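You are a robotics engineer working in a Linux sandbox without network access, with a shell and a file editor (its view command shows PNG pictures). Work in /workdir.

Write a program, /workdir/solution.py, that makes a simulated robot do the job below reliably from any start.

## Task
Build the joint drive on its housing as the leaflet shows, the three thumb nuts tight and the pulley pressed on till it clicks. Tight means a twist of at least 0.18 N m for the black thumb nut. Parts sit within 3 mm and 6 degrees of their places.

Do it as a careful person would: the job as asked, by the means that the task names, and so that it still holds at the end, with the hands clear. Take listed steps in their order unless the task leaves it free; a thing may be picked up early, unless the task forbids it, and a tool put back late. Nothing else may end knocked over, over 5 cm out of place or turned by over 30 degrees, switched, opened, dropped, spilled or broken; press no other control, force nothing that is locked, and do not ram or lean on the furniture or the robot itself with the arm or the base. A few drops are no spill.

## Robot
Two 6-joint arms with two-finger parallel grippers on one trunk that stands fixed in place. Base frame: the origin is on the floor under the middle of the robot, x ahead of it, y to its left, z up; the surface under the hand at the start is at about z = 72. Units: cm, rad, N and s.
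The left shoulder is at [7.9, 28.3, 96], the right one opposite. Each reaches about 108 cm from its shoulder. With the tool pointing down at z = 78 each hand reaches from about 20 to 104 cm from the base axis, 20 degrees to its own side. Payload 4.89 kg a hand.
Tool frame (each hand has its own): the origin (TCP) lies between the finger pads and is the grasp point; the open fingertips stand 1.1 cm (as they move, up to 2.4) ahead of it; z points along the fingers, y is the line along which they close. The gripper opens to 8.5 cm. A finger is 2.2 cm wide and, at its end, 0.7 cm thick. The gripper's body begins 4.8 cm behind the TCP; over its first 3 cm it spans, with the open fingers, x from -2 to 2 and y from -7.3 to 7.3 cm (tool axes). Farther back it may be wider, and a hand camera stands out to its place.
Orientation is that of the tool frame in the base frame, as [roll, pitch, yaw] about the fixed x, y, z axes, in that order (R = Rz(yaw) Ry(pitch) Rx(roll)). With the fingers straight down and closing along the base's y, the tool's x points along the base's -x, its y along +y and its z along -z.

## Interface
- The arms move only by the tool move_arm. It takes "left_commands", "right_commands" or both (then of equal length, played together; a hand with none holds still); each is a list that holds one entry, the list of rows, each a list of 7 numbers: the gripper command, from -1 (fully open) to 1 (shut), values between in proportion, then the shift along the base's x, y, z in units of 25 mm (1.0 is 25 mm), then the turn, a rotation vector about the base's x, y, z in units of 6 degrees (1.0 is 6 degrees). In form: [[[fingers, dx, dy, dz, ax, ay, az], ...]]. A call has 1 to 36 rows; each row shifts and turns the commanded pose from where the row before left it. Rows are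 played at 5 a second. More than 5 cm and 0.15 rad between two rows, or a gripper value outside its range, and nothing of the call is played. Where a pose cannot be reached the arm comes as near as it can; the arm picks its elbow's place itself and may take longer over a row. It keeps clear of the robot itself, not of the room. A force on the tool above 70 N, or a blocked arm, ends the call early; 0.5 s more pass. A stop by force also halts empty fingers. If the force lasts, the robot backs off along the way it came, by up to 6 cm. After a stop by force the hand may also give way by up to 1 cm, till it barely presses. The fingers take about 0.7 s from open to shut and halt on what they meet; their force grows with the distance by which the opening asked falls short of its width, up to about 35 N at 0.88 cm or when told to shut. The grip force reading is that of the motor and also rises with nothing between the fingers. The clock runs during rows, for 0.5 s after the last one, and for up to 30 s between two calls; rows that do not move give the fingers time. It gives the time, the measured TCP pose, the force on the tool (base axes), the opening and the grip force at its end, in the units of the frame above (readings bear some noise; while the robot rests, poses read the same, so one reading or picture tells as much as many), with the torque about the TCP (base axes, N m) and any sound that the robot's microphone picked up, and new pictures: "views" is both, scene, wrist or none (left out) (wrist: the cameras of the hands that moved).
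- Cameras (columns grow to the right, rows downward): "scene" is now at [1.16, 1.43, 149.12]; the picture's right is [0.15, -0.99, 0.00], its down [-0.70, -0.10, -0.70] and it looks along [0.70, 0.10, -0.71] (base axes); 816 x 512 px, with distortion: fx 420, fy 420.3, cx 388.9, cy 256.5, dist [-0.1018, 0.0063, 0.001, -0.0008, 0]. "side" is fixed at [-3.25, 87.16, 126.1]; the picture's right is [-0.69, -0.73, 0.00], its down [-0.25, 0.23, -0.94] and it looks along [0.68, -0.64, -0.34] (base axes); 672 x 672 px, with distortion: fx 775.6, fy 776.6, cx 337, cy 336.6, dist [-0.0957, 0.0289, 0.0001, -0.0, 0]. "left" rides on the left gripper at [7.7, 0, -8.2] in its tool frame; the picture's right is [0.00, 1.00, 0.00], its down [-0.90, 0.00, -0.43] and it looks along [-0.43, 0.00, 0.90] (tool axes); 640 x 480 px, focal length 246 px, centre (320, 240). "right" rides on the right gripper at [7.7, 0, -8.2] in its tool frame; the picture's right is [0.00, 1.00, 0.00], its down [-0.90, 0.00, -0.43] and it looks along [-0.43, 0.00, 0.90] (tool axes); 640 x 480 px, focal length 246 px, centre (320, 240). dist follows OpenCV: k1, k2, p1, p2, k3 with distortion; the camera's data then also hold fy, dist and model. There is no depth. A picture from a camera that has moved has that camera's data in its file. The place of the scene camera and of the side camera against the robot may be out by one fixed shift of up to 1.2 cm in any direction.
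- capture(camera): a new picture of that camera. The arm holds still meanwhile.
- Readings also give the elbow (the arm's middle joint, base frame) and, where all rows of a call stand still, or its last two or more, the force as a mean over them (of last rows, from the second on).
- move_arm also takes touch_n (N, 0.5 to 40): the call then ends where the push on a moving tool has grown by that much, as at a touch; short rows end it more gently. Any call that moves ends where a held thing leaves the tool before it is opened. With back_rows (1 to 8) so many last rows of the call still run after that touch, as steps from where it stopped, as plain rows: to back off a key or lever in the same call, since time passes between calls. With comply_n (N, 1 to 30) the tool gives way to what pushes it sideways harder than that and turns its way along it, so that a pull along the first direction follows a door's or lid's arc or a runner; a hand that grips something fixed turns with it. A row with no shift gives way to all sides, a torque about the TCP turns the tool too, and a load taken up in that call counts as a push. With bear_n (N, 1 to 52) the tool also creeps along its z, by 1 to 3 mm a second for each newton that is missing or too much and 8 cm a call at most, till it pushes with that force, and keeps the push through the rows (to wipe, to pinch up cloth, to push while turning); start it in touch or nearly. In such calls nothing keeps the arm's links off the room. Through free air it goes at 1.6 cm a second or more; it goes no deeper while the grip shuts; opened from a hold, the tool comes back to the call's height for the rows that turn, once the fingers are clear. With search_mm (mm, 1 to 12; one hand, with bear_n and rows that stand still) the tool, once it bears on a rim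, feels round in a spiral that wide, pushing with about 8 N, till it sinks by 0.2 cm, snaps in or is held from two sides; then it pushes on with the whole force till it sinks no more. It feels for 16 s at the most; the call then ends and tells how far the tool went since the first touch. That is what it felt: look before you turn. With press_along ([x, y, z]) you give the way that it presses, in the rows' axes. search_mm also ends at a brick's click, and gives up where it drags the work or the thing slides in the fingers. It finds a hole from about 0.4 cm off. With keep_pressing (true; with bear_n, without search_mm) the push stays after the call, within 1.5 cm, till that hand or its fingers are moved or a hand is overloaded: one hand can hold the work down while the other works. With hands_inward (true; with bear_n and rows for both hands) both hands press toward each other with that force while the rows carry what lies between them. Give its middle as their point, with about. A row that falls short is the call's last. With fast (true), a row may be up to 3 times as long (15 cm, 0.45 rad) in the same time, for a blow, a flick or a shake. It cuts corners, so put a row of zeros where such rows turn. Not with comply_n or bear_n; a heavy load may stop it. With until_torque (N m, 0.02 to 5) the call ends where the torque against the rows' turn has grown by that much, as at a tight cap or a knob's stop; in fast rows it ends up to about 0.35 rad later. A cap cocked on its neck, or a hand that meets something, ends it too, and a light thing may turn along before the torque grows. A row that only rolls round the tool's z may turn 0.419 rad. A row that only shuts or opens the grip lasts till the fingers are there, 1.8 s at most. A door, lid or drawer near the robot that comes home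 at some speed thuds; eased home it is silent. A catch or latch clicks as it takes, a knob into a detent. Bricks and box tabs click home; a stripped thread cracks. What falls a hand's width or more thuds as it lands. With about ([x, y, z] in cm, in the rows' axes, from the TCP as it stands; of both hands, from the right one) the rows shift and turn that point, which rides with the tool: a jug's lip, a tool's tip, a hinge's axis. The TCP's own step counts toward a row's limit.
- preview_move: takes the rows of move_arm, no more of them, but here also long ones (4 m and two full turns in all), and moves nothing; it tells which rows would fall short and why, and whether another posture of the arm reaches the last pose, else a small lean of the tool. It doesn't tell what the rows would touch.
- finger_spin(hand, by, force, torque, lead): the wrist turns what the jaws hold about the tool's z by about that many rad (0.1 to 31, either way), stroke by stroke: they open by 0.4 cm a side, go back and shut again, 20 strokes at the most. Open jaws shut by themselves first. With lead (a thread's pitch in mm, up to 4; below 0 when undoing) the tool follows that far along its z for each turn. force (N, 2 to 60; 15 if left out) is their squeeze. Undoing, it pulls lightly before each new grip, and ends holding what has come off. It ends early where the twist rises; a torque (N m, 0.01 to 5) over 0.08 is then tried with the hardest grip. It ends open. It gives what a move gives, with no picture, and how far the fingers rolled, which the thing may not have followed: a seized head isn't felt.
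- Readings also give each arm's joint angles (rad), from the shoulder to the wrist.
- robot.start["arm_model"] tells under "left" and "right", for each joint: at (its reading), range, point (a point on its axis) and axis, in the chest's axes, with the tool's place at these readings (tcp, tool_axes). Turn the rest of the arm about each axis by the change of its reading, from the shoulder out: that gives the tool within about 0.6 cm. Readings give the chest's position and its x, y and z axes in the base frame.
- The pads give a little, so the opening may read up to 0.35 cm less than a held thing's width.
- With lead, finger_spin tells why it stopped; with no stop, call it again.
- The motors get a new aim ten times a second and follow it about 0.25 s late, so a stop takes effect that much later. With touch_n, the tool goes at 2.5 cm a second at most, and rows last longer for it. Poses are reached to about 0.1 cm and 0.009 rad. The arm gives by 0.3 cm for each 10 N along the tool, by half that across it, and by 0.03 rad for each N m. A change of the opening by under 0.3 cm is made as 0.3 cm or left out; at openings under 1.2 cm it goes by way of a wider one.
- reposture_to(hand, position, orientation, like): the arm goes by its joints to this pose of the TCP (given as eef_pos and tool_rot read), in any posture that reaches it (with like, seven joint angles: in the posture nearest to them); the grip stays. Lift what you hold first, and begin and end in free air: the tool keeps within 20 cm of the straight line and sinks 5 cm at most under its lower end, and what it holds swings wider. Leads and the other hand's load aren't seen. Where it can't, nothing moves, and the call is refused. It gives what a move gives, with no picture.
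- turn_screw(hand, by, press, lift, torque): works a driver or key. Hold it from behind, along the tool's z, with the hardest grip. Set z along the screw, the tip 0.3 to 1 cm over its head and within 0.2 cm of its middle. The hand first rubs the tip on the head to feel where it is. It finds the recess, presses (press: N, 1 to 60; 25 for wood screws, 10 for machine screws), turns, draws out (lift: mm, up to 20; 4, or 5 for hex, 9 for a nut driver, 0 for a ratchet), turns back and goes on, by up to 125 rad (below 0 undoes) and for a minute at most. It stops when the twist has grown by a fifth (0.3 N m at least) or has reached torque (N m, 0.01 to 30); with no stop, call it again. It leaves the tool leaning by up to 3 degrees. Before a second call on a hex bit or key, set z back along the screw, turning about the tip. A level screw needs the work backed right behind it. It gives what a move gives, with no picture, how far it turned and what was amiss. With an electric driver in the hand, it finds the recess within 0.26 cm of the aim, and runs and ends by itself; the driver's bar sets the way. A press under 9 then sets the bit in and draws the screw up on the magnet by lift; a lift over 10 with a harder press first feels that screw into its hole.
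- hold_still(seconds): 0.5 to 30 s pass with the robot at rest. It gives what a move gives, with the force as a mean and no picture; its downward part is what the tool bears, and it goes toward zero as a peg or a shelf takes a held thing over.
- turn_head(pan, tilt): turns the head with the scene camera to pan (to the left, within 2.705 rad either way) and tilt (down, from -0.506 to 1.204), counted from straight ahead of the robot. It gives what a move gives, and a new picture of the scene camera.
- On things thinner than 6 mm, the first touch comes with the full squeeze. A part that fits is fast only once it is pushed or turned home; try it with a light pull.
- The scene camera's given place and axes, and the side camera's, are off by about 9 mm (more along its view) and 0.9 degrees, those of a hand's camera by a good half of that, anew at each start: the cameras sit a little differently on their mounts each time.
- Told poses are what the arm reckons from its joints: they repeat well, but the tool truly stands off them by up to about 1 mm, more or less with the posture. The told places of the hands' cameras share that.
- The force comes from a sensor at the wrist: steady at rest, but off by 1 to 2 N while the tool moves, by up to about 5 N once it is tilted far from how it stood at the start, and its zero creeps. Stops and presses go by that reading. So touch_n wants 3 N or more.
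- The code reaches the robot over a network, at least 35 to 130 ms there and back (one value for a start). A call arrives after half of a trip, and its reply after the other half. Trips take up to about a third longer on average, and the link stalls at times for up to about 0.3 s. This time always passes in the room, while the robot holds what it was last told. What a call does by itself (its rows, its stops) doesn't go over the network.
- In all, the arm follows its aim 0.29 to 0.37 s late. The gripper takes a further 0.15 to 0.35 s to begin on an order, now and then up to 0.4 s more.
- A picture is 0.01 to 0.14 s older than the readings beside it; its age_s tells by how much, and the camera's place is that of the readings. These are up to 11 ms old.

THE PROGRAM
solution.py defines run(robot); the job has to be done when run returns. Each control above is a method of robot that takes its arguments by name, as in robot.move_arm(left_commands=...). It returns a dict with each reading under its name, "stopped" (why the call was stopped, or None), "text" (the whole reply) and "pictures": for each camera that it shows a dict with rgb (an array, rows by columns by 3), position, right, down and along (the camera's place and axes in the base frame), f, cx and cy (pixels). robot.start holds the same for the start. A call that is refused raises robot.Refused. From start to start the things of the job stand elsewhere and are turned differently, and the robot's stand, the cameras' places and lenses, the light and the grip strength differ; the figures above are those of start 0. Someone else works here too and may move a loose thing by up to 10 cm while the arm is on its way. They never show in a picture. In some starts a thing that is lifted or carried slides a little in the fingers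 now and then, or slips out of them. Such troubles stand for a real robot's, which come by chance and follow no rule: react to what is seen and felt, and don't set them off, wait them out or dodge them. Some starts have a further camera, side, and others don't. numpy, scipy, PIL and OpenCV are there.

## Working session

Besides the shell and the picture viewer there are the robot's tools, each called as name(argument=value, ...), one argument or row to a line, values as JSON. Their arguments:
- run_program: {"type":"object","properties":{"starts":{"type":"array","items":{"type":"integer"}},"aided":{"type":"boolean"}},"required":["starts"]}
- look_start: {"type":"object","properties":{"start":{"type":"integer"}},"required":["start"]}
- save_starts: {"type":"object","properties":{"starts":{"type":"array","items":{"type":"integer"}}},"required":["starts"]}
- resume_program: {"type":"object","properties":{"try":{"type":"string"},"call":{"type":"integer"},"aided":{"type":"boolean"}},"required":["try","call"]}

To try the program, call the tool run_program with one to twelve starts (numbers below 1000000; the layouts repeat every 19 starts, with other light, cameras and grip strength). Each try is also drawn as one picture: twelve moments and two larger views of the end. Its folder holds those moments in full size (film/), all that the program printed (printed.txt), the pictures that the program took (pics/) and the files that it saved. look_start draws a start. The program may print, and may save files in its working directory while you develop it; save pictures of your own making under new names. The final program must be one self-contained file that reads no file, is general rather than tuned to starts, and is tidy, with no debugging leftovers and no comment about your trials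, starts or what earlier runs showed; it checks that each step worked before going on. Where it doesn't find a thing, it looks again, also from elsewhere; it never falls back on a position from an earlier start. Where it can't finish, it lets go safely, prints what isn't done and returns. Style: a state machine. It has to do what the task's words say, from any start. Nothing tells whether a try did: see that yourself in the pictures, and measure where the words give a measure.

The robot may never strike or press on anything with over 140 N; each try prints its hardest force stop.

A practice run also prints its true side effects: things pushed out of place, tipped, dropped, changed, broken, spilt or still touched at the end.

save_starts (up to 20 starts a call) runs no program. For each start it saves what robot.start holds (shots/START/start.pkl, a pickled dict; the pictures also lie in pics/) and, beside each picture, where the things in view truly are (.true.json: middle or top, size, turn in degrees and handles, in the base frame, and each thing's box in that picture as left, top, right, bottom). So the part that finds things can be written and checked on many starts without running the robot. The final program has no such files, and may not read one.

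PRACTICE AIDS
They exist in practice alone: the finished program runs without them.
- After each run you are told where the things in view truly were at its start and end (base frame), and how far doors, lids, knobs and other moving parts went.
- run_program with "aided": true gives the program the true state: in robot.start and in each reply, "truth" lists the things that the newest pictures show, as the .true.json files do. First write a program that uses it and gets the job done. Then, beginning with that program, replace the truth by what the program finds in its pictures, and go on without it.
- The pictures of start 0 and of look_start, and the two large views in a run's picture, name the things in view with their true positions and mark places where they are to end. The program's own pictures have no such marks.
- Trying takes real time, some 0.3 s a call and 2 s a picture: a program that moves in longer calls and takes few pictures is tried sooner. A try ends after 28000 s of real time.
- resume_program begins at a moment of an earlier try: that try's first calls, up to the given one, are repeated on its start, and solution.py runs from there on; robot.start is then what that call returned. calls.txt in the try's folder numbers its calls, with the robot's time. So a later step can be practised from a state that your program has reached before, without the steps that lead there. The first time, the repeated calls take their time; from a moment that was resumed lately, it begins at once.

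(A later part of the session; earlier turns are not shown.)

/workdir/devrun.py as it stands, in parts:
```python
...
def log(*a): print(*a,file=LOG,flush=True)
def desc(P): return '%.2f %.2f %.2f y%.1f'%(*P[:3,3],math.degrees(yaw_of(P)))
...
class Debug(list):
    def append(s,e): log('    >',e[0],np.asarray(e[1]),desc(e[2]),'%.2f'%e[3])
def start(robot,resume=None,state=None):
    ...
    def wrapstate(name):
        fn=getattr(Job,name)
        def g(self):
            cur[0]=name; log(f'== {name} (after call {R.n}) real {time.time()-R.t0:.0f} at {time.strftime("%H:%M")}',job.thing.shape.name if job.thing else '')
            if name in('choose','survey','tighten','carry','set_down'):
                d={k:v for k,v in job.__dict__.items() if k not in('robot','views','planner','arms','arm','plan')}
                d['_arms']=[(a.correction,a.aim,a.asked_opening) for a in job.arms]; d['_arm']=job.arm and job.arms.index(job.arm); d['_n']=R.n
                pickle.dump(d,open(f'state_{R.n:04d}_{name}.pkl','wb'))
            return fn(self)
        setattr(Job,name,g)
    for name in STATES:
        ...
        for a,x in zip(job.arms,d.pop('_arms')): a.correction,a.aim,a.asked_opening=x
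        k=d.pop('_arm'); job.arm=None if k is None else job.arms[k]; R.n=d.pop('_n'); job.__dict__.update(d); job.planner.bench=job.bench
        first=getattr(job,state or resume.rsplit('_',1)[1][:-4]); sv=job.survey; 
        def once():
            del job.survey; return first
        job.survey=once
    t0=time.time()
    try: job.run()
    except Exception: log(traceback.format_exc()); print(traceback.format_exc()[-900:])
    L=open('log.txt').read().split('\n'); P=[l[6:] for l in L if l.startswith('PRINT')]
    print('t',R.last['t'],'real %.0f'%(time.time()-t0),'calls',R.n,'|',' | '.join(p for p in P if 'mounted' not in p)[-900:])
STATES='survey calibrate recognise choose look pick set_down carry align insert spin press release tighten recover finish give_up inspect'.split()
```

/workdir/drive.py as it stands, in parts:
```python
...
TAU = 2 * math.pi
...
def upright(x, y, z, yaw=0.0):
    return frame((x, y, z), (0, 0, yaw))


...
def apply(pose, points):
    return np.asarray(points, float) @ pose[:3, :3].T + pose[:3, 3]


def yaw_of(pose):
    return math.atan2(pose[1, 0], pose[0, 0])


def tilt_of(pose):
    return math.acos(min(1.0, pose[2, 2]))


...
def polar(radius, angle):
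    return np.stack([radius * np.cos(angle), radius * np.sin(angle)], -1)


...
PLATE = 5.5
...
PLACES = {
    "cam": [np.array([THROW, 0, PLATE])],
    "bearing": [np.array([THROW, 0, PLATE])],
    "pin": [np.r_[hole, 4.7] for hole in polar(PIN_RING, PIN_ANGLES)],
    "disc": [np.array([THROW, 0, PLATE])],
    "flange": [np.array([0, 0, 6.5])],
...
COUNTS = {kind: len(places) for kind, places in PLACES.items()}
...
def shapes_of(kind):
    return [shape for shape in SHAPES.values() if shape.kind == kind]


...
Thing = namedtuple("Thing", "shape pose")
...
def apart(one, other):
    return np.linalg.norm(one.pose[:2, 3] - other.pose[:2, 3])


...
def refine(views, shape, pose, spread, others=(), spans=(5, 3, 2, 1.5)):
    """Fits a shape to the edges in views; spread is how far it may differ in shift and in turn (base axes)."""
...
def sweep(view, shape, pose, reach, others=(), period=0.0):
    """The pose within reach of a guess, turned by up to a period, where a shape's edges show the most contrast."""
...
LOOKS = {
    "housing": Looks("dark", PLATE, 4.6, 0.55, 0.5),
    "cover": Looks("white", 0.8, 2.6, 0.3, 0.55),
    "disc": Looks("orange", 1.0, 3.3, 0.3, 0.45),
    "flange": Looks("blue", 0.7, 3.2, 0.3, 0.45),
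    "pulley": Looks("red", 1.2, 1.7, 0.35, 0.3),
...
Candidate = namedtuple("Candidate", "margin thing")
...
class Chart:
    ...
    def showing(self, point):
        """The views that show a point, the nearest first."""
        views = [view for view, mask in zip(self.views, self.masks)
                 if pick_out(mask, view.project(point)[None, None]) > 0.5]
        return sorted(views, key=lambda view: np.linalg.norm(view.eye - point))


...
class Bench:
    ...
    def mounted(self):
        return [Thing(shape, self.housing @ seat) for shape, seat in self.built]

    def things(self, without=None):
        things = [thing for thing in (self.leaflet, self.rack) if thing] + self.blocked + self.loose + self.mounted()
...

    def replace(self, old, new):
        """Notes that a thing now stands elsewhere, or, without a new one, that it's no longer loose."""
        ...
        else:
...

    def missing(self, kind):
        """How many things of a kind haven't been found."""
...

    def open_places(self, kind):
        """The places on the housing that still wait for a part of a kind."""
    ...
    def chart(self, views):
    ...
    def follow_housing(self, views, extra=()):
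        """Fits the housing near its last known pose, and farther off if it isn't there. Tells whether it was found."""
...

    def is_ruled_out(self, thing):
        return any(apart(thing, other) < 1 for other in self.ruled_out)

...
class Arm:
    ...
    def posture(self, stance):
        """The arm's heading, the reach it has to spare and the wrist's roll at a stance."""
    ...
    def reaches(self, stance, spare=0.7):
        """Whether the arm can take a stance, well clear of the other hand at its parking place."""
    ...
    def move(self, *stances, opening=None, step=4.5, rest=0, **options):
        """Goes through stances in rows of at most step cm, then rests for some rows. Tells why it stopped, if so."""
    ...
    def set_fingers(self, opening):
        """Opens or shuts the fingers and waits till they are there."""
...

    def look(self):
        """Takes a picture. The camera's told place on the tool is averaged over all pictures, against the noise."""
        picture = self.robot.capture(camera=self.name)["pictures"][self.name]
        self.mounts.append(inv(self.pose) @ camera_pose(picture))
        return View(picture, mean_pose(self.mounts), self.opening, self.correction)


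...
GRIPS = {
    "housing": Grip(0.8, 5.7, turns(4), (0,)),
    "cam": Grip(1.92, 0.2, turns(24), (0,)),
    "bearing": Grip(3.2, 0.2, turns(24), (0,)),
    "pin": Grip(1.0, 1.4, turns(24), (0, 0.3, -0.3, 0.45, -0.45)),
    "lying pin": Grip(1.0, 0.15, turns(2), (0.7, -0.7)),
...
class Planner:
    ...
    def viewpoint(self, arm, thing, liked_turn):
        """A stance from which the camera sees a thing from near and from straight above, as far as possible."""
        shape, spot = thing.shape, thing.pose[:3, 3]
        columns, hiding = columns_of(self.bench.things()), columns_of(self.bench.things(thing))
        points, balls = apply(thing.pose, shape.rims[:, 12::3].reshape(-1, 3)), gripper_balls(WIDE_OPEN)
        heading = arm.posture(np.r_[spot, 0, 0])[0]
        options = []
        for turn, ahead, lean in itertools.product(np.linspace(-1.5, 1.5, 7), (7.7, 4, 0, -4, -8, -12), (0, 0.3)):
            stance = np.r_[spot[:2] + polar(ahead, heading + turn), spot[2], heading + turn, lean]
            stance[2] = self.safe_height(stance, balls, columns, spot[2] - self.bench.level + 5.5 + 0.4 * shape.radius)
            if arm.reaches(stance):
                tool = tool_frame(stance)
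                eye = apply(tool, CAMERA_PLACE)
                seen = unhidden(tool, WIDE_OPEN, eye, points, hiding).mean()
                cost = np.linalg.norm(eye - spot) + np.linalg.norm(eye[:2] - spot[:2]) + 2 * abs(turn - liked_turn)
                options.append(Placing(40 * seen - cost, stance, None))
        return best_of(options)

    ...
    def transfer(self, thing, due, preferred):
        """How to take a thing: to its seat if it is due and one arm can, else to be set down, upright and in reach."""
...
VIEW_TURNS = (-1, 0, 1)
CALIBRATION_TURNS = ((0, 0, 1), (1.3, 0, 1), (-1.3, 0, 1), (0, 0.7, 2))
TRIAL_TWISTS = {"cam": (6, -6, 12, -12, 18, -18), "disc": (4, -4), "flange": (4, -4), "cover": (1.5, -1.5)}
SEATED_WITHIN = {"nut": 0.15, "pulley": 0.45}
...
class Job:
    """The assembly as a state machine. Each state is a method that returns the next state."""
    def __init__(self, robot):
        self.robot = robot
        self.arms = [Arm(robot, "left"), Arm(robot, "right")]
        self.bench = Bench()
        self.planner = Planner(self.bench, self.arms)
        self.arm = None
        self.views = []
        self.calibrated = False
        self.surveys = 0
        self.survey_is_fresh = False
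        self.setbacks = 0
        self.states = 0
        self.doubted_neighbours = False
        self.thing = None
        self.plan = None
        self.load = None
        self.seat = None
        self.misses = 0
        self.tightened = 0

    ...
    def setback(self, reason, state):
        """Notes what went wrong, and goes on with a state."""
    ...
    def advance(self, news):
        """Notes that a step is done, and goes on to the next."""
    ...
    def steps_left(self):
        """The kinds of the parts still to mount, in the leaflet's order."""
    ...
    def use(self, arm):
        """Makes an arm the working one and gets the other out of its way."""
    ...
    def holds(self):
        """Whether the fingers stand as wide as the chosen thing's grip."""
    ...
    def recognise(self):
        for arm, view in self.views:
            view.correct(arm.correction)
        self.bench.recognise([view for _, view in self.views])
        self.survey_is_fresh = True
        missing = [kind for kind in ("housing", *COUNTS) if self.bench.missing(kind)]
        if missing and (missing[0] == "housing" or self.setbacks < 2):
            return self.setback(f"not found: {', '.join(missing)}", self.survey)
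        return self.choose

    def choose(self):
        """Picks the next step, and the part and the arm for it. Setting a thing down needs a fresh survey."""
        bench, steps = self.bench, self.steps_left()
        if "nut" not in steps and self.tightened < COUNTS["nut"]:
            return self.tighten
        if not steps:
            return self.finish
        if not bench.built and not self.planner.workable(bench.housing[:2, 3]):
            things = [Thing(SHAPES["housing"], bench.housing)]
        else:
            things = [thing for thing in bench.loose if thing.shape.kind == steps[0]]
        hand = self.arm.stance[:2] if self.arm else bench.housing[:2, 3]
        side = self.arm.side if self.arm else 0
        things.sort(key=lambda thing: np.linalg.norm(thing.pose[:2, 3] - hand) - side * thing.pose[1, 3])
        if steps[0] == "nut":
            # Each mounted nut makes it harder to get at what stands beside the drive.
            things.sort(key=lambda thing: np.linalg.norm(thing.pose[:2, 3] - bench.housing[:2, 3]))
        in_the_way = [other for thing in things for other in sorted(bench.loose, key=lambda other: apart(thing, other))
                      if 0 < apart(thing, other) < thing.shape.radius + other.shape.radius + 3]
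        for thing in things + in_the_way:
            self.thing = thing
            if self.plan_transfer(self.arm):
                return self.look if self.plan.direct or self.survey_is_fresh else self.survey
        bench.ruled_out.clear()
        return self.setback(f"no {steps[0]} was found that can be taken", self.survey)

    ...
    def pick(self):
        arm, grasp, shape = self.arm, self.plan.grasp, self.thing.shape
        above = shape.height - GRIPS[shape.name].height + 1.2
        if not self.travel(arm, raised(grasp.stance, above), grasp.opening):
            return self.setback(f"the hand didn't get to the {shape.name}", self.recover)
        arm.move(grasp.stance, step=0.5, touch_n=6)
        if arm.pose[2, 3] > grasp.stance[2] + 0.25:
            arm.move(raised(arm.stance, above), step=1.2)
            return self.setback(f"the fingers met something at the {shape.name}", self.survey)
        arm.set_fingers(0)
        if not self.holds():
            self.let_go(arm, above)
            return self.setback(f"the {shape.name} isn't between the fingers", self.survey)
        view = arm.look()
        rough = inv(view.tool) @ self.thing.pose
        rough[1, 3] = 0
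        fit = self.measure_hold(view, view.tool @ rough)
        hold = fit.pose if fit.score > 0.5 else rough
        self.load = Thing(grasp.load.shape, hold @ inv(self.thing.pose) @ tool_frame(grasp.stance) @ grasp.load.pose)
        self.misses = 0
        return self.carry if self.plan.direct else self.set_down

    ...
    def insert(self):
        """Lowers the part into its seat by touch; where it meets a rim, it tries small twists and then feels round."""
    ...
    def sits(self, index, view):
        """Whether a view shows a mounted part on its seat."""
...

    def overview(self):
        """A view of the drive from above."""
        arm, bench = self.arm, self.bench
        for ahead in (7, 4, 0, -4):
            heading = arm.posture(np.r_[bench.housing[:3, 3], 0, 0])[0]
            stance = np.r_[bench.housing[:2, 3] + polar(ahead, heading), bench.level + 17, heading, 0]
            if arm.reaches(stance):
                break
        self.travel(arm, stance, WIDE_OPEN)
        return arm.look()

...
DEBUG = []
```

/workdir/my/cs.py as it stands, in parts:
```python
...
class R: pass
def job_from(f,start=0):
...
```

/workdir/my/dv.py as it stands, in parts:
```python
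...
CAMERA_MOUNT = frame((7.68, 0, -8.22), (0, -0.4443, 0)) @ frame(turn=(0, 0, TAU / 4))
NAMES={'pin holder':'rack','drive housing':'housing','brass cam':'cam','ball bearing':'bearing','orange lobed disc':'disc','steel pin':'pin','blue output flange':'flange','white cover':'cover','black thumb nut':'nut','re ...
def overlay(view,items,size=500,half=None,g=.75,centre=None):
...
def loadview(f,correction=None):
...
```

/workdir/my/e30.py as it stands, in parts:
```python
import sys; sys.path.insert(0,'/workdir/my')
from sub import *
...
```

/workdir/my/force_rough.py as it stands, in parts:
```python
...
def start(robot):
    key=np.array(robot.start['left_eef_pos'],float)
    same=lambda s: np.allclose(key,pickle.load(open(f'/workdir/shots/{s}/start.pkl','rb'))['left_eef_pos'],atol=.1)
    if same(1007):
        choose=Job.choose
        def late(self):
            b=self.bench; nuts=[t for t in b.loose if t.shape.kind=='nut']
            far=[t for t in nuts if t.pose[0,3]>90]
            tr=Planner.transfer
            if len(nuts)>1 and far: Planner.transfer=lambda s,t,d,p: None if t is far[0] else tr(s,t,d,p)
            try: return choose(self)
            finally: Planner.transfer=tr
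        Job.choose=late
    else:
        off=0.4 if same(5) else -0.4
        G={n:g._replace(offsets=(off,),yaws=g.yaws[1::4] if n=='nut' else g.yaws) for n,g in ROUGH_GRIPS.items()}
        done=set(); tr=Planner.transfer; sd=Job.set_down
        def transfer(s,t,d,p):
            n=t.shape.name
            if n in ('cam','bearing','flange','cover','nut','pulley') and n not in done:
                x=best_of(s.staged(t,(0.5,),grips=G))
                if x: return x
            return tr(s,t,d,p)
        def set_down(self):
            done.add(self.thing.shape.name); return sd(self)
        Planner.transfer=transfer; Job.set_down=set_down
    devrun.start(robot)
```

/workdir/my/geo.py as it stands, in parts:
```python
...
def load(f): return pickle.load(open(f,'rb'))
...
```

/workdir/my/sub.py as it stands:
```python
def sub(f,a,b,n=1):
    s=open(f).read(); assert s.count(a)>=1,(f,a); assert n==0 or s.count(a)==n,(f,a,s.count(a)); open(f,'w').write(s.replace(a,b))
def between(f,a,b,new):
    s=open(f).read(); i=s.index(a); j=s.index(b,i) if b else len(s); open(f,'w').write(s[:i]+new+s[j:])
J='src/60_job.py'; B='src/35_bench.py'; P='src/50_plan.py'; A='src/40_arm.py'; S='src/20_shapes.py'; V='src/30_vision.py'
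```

```bash
cd /workdir && cp drive.py my/drive_029.py && cp final.py my/final_029.py && cp -r src my/src_029 && cat > my/e31.py <<'EOF'
import sys; sys.path.insert(0,'/workdir/my')
from sub import *
sub(B,'''    def is_ruled_out(self, thing):''','''    def find_fallen(self, views, kind):
        """Finds a part that has fallen onto the housing, where it may rest at any height and askew."""
        others, lowest = self.things(), min(PLATE, PLACES[kind][0][2])
        candidates = []
        for shape in shapes_of(kind):
            guesses = [self.housing @ upright(*place) for place in self.open_places(kind) if not shape.righted]
            for height in lowest + np.array((0, 0.8, 1.6)):
                middle = upright(*self.housing[:2, 3], self.level + height)
                guesses += [sweep(view, shape, middle, max(2.5, 6 - shape.radius), others, shape.symmetry)
                            for view in views]
            for guess in guesses:
                fit = refine(views, shape, guess, (1, 1, 1, 0.2, 0.2, 0.3), others, spans=(7, 5, 4, 3, 2, 1.5))
                thing = Thing(shape, fit.pose)
                taken = any(other.shape.kind == kind and apart(thing, other) < 0.8 for other in self.mounted())
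                if not taken and fit.pose[2, 3] > self.level + lowest - 0.4:
                    candidates.append(Candidate(fit.score - LOOKS[shape.name].score, thing))
        best = max(candidates, key=lambda candidate: candidate.margin, default=None)
        DEBUG.extend([("fallen " + best.thing.shape.name, [tilt_of(best.thing.pose)], best.thing.pose, best.margin)] if best else [])
        return best.thing if best and best.margin > 0 else None

    def seat_of(self, thing):
        """The seat, if any, in which a part sits."""
        pose = inv(self.housing) @ thing.pose
        for place in self.open_places(thing.shape.kind):
            if not thing.shape.righted and np.linalg.norm(pose[:3, 3] - place) < 0.25 and tilt_of(pose) < 0.06:
                return upright(*place)
        return None

    def is_ruled_out(self, thing):''')
sub(J,'''    def look(self):
        """Looks at the chosen''','''    def search_drive(self):
        """Looks at the drive from three sides for a part that may have fallen onto it."""
        bench, kind = self.bench, self.steps_left()[0]
        self.drive_searched = True
        views = [self.overview(turn, 0) for turn in SEARCH_TURNS]
        bench.follow_housing(views)
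        thing = bench.find_fallen(views, kind)
        if not thing:
            return self.choose
        seat = bench.seat_of(thing)
        if seat is not None and kind not in SEATED_WITHIN:
            bench.built.append((thing.shape, seat))
            return self.advance(f"{kind} mounted: it fell into its seat")
        height = GRIPS[thing.shape.name].height + 0.5
        self.thing = Thing(thing.shape, upright(*apply(thing.pose, (0, 0, height)) - (0, 0, height), yaw_of(thing.pose)))
        bench.replace(None, self.thing)
        self.plan = self.planner.transfer(self.thing, False, self.arm)
        if not self.plan:
            return self.setback(f"the {kind} on the drive can't be taken", self.choose)
        self.use(self.plan.arm)
        return self.pick

    def look(self):
        """Looks at the chosen''')
sub(J,'''    def overview(self):
        """A view of the drive from above."""
        arm, bench = self.arm, self.bench
        for ahead in (7, 4, 0, -4):
            heading = arm.posture(np.r_[bench.housing[:3, 3], 0, 0])[0]
            stance = np.r_[bench.housing[:2, 3] + polar(ahead, heading), bench.level + 17, heading, 0]
            if arm.reaches(stance):
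                break
''','''    def overview(self, turn=0.0, most_ahead=7):
        """A view of the drive from above."""
        arm, bench = self.arm, self.bench
        yaw = arm.posture(np.r_[bench.housing[:3, 3], 0, 0])[0] + turn
        for ahead in most_ahead - np.array((0, 3, 7, 11)):
            stance = np.r_[bench.housing[:2, 3] + polar(ahead, yaw), bench.level + 17, yaw, 0]
            if arm.reaches(stance):
                break
''')
sub(J,'''CALIBRATION_TURNS =''','''SEARCH_TURNS = (-1.6, 0, 1.6)
CALIBRATION_TURNS =''')
sub(J,'''        self.survey_is_fresh = False
        self.setbacks = 0
''','''        self.survey_is_fresh = False
        self.drive_searched = True
        self.setbacks = 0
''')
sub(J,'''        self.survey_is_fresh = True
''','''        self.survey_is_fresh, self.drive_searched = True, self.seat is None
''')
sub(J,'''        if not bench.built and not self.planner.workable''','''        if bench.missing(steps[0]) and not self.drive_searched:
            return self.search_drive
        if not bench.built and not self.planner.workable''')
sub(J,'''        if not self.holds():
            return self.setback(f"the {shape.name} slipped out of the fingers", self.recover)
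        return self.align''','''        if not self.holds():
            return self.setback(f"the {shape.name} slipped out of the fingers", self.recover)
        return self.align''')
EOF
python3 my/e31.py && ./build.sh && sed -i "s/^STATES='survey/STATES='search_drive survey/" devrun.py && python3 - <<'EOF'
import json,glob
d=json.load(open(glob.glob('/workdir/shots/0/pics/000_scene.true.json')[0])); print(d if not isinstance(d,list) else d[:4])
EOF
cat build.sh
```

```text
{'time_s': 0.0, 'things': [{'name': 'drive housing', 'centre': [80.3, 8.4, 76.6], 'size': [11.7, 11.7, 9.2], 'yaw': 123.0, 'tilt': 0, 'foot_top_z': [72.0, 81.2], 'box': [374, 212, 419, 266]}, {'name': 'brass cam', 'centre': [93.2, 16.6, 72.5], 'size': [2.0, 2.0, 1.0], 'yaw': 74.0, 'tilt': 0, 'foot_top_z': [72.0, 73.0], 'box': [373, 213, 380, 221]}, {'name': 'ball bearing', 'centre': [70.6, -30.3, 72.5], 'size': [3.2, 3.2, 1.0], 'yaw': -66.0, 'tilt': 0, 'foot_top_z': [72.0, 73.0], 'box': [545, 288, 559, 300]}, {'name': 'orange lobed disc', 'centre': [80.4, -9.9, 73.1], 'size': [6.9, 7.5, 2.2], 'yaw': 87.0, 'tilt': 0, 'foot_top_z': [72.0, 74.2], 'box': [455, 246, 482, 269]}, {'name': 'steel pin', 'centre': [97.7, 10.6, 73.2], 'size': [1.0, 1.0, 2.4], 'yaw': 93.0, 'tilt': 0, 'foot_top_z': [72.0, 74.4]}, {'name': 'steel pin', 'centre': [68.6, 18.7, 73.2], 'size': [1.0, 1.0, 2.4], 'yaw': 86.0, 'tilt': 0, 'foot_top_z': [72.0, 74.4], 'box': [351, 272, 355, 281]}, {'name': 'steel pin', 'centre': [63.3, 7.7, 73.2], 'size': [1.0, 1.0, 2.4], 'yaw': -54.0, 'tilt': 0, 'foot_top_z': [72.0, 74.4], 'box': [393, 294, 397, 303]}, {'name': 'steel pin', 'centre': [69.6, 36.2, 73.2], 'size': [1.0, 1.0, 2.4], 'yaw': 62.0, 'tilt': 0, 'foot_top_z': [72.0, 74.4], 'box': [284, 262, 289, 270]}, {'name': 'steel pin', 'centre':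 [67.8, 40.1, 73.2], 'size': [1.0, 1.0, 2.4], 'yaw': -109.0, 'tilt': 0, 'foot_top_z': [72.0, 74.4], 'box': [267, 265, 273, 274]}, {'name': 'steel pin', 'centre': [89.6, 20.0, 73.2], 'size': [1.0, 1.0, 2.4], 'yaw': 152.0, 'tilt': 0, 'foot_top_z': [72.0, 74.4]}, {'name': 'steel pin', 'centre': [93.5, 13.3, 73.2], 'size': [1.0, 1.0, 2.4], 'yaw': 73.0, 'tilt': 0, 'foot_top_z': [72.0, 74.4]}, {'name': 'blue output flange', 'centre': [94.7, -20.3, 74.1], 'size': [6.8, 6.7, 4.2], 'yaw': 49.0, 'tilt': 0, 'foot_top_z': [72.0, 76.2], 'box': [493, 216, 517, 236]}, {'name': 'white cover', 'centre': [92.3, 33.0, 72.9], 'size': [11.6, 10.3, 1.8], 'yaw': -118.0, 'tilt': 0, 'foot_top_z': [72.0, 73.7], 'box': [296, 204, 334, 231]}, {'name': 'black thumb nut', 'centre': [92.0, 6.8, 73.0], 'size': [2.6, 2.6, 2.0], 'yaw': -7.0, 'tilt': 0, 'foot_top_z': [72.0, 74.0]}, {'name': 'black thumb nut', 'centre': [76.6, -17.1, 73.0], 'size': [2.6, 2.6, 2.0], 'yaw': 0.0, 'tilt': 0, 'foot_top_z': [72.0, 74.0], 'box': [493, 264, 503, 274]}, {'name': 'black thumb nut', 'centre': [71.8, -4.7, 73.0], 'size': [2.6, 2.6, 2.0], 'yaw': -33.0, 'tilt': 0, 'foot_top_z': [72.0, 74.0], 'box': [444, 271, 454, 283]}]}
#!/bin/bash
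cd /workdir; cat src/*.py | grep -v DEBUG > final.py; (cat src/*.py; echo; echo "DEBUG = []") > drive.py
```

```bash
cd /workdir && cat > my/drops.py <<'EOF'
"""Development only: lets parts fall over the housing, to practise the recovery."""
import sys; sys.path.insert(0,'/workdir')
import pickle, numpy as np, drive, devrun, json
from drive import *
class Done(Exception): pass
FULL={'cam':'brass cam','bearing':'ball bearing','disc':'orange lobed disc','pin':'steel pin','flange':'blue output flange','cover':'white cover','nut':'black thumb nut','pulley':'red pulley'}
def start(robot):
    cfg=json.load(open('/workdir/my/drops.json')); devrun.MAXREAL=cfg['real']
    key=np.array(robot.start['left_eef_pos'],float)
    s=next(int(s) for s in cfg['plans'] if np.allclose(key,pickle.load(open(f'/workdir/shots/{s}/start.pkl','rb'))['left_eef_pos'],atol=.1))
    todo=dict(cfg['plans'][str(s)]); rng=np.random.default_rng(s+cfg['seed']); skip=set(); st={'fails':0}
    carry,search,choose,left=Job.carry,Job.search_drive,Job.choose,Job.steps_left
    def steps_left(self):
        L=[k for k,c in COUNTS.items() for _ in range(c)]
        for sh,_ in self.bench.built: L.remove(sh.kind)
        return [k for k in L if k not in skip]
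    def mycarry(self):
        nxt=carry(self); kind=self.thing.shape.kind
        if nxt!=self.align: return nxt
        if not todo.get(kind):
            if kind in('nut','pulley'):
                skip.add(kind); self.tightened=3
                return self.set_down
            return nxt
        todo[kind]-=1; arm=self.arm; st['fails']=0
        off=np.zeros(5) if rng.random()<cfg['straight'] else np.r_[polar(rng.uniform(.2,cfg['off']),rng.uniform(0,TAU)),0,rng.normal(0,.15),0]
        if kind=='nut' or kind=='pin':
            if off.any(): off[:2]=(self.bench.housing[:2,3]-arm.stance[:2])*rng.uniform(.1,.8)+off[:2]*.5
        if off.any() and arm.reaches(arm.stance+off): arm.move(arm.stance+off,rest=1)
        devrun.log('DROP',kind,off.round(2)); arm.set_fingers(arm.opening+1.5); arm.move(rest=4)
        self.load=None; self.bench.replace(self.thing,None); self.setbacks=self.states=0
        return self.search_drive
    def mysearch(self):
        kind=self.steps_left()[0]; nxt=search(self); R=self.robot; H=self.bench.housing
        for t in R.truth or []:
            if t['name']==FULL[kind] and not any(np.linalg.norm(x.pose[:2,3]-t['centre'][:2])<.4 for x in self.bench.mounted()[:-1 if nxt==self.choose and self.steps_left()[:1]!=[kind] else None] if x.shape.kind==kind) and np.linalg.norm(t['centre'][:2]-H[:2,3])<9:
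                devrun.log('TRUTH',kind,t['centre'],'rel',apply(inv(H),t['centre']).round(1),'tilt',t['tilt'],'z',t['foot_top_z'],'->',nxt.__name__)
        if nxt==self.choose and self.bench.missing(kind)>0:
            st['fails']+=1
            if st['fails']==1: return self.survey
            if kind=='pin' and any(t.shape.kind=='pin' for t in self.bench.loose): return nxt
            if kind=='nut' and any(t.shape.kind=='nut' for t in self.bench.loose): return nxt
            raise Done()
        return nxt
    def mychoose(self):
        if 'nut' in self.steps_left()[:1] and not todo.get('nut'): skip.add('nut'); self.tightened=3
        if not any(todo.get(k) for k in self.steps_left()) and not any(self.bench.missing(k)>0 for k in self.steps_left()[:1]) and self.steps_left()[:1]!=[self.thing and self.thing.shape.kind]: raise Done()
        if not self.steps_left(): raise Done()
        return choose(self)
    mysearch.__name__='search_drive'
    Job.carry,Job.search_drive,Job.choose,Job.steps_left=mycarry,mysearch,mychoose,steps_left
    devrun.start(robot)
EOF
cat > my/drops.json <<'EOF'
{"real":1500,"seed":0,"straight":0.3,"off":2.5,"plans":{
"1":{"cam":3,"bearing":3,"pin":3},"2":{"cam":3,"bearing":3,"disc":3},"6":{"bearing":3,"pin":5},"7":{"cam":4,"flange":3},
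"9":{"pin":7},"10":{"pin":7},
"13":{"disc":3,"flange":3,"cover":3},"14":{"disc":2,"flange":2,"cover":2},"15":{"flange":2,"cover":3,"nut":2},"16":{"cover":2,"nut":4},
"17":{"nut":3,"pulley":3},"18":{"pulley":4}}}
EOF
sed -i 's/    except Exception: log(traceback.format_exc()); print(traceback.format_exc()\[-900:\])/    except Exception: log(traceback.format_exc()); print(traceback.format_exc()[-160:])/; s/ for p in P if .mounted. not in p)\[-900:\])/ for p in P if not p.endswith("mounted"))[-500:])/' devrun.py && tail -4 devrun.py && sed -i 's/            cur\[0\]=name; log/            g.__name__=name; cur[0]=name; log/; s/        setattr(Job,name,g)/        g.__name__=name; setattr(Job,name,g)/' devrun.py
cat > solution.py <<'EOF'
import sys; sys.path.insert(0,'/workdir'); sys.path.insert(0,'/workdir/my')
import drops
def run(robot): drops.start(robot)
EOF
cat > my/t24.py <<'EOF'
from cs import *
j=job_from('runs/029_start12/state_0222_choose.pkl',12)
V=[loadview(f) for f in sorted(glob.glob('runs/029_start12/02[01]*_survey*.vw'))]
b=j.bench; V=b.chart(V).showing(b.housing[:3,3]+[0,0,5.5])[:3]
t0=time.time(); t=b.find_fallen(V,'disc'); print(time.time()-t0,drive.DEBUG[-1][0],drive.DEBUG[-1][3],t and desc(inv(b.housing)@t.pose), t and b.seat_of(t))
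EOF
python3 my/t24.py
```

```text
    except Exception: log(traceback.format_exc()); print(traceback.format_exc()[-160:])
    L=open('log.txt').read().split('\n'); P=[l[6:] for l in L if l.startswith('PRINT')]
    print('t',R.last['t'],'real %.0f'%(time.time()-t0),'calls',R.n,'|',' | '.join(p for p in P if not p.endswith("mounted"))[-500:])
STATES='search_drive survey calibrate recognise choose look pick set_down carry align insert spin press release tighten recover finish give_up inspect'.split()
1.0622363090515137 fallen disc 0.47258064516129034 0.347 -0.003 5.546 yaw 178.4 tilt 1.2 [[1.  0.  0.  0.3]
 [0.  1.  0.  0. ]
 [0.  0.  1.  5.5]
 [0.  0.  0.  1. ]]
```

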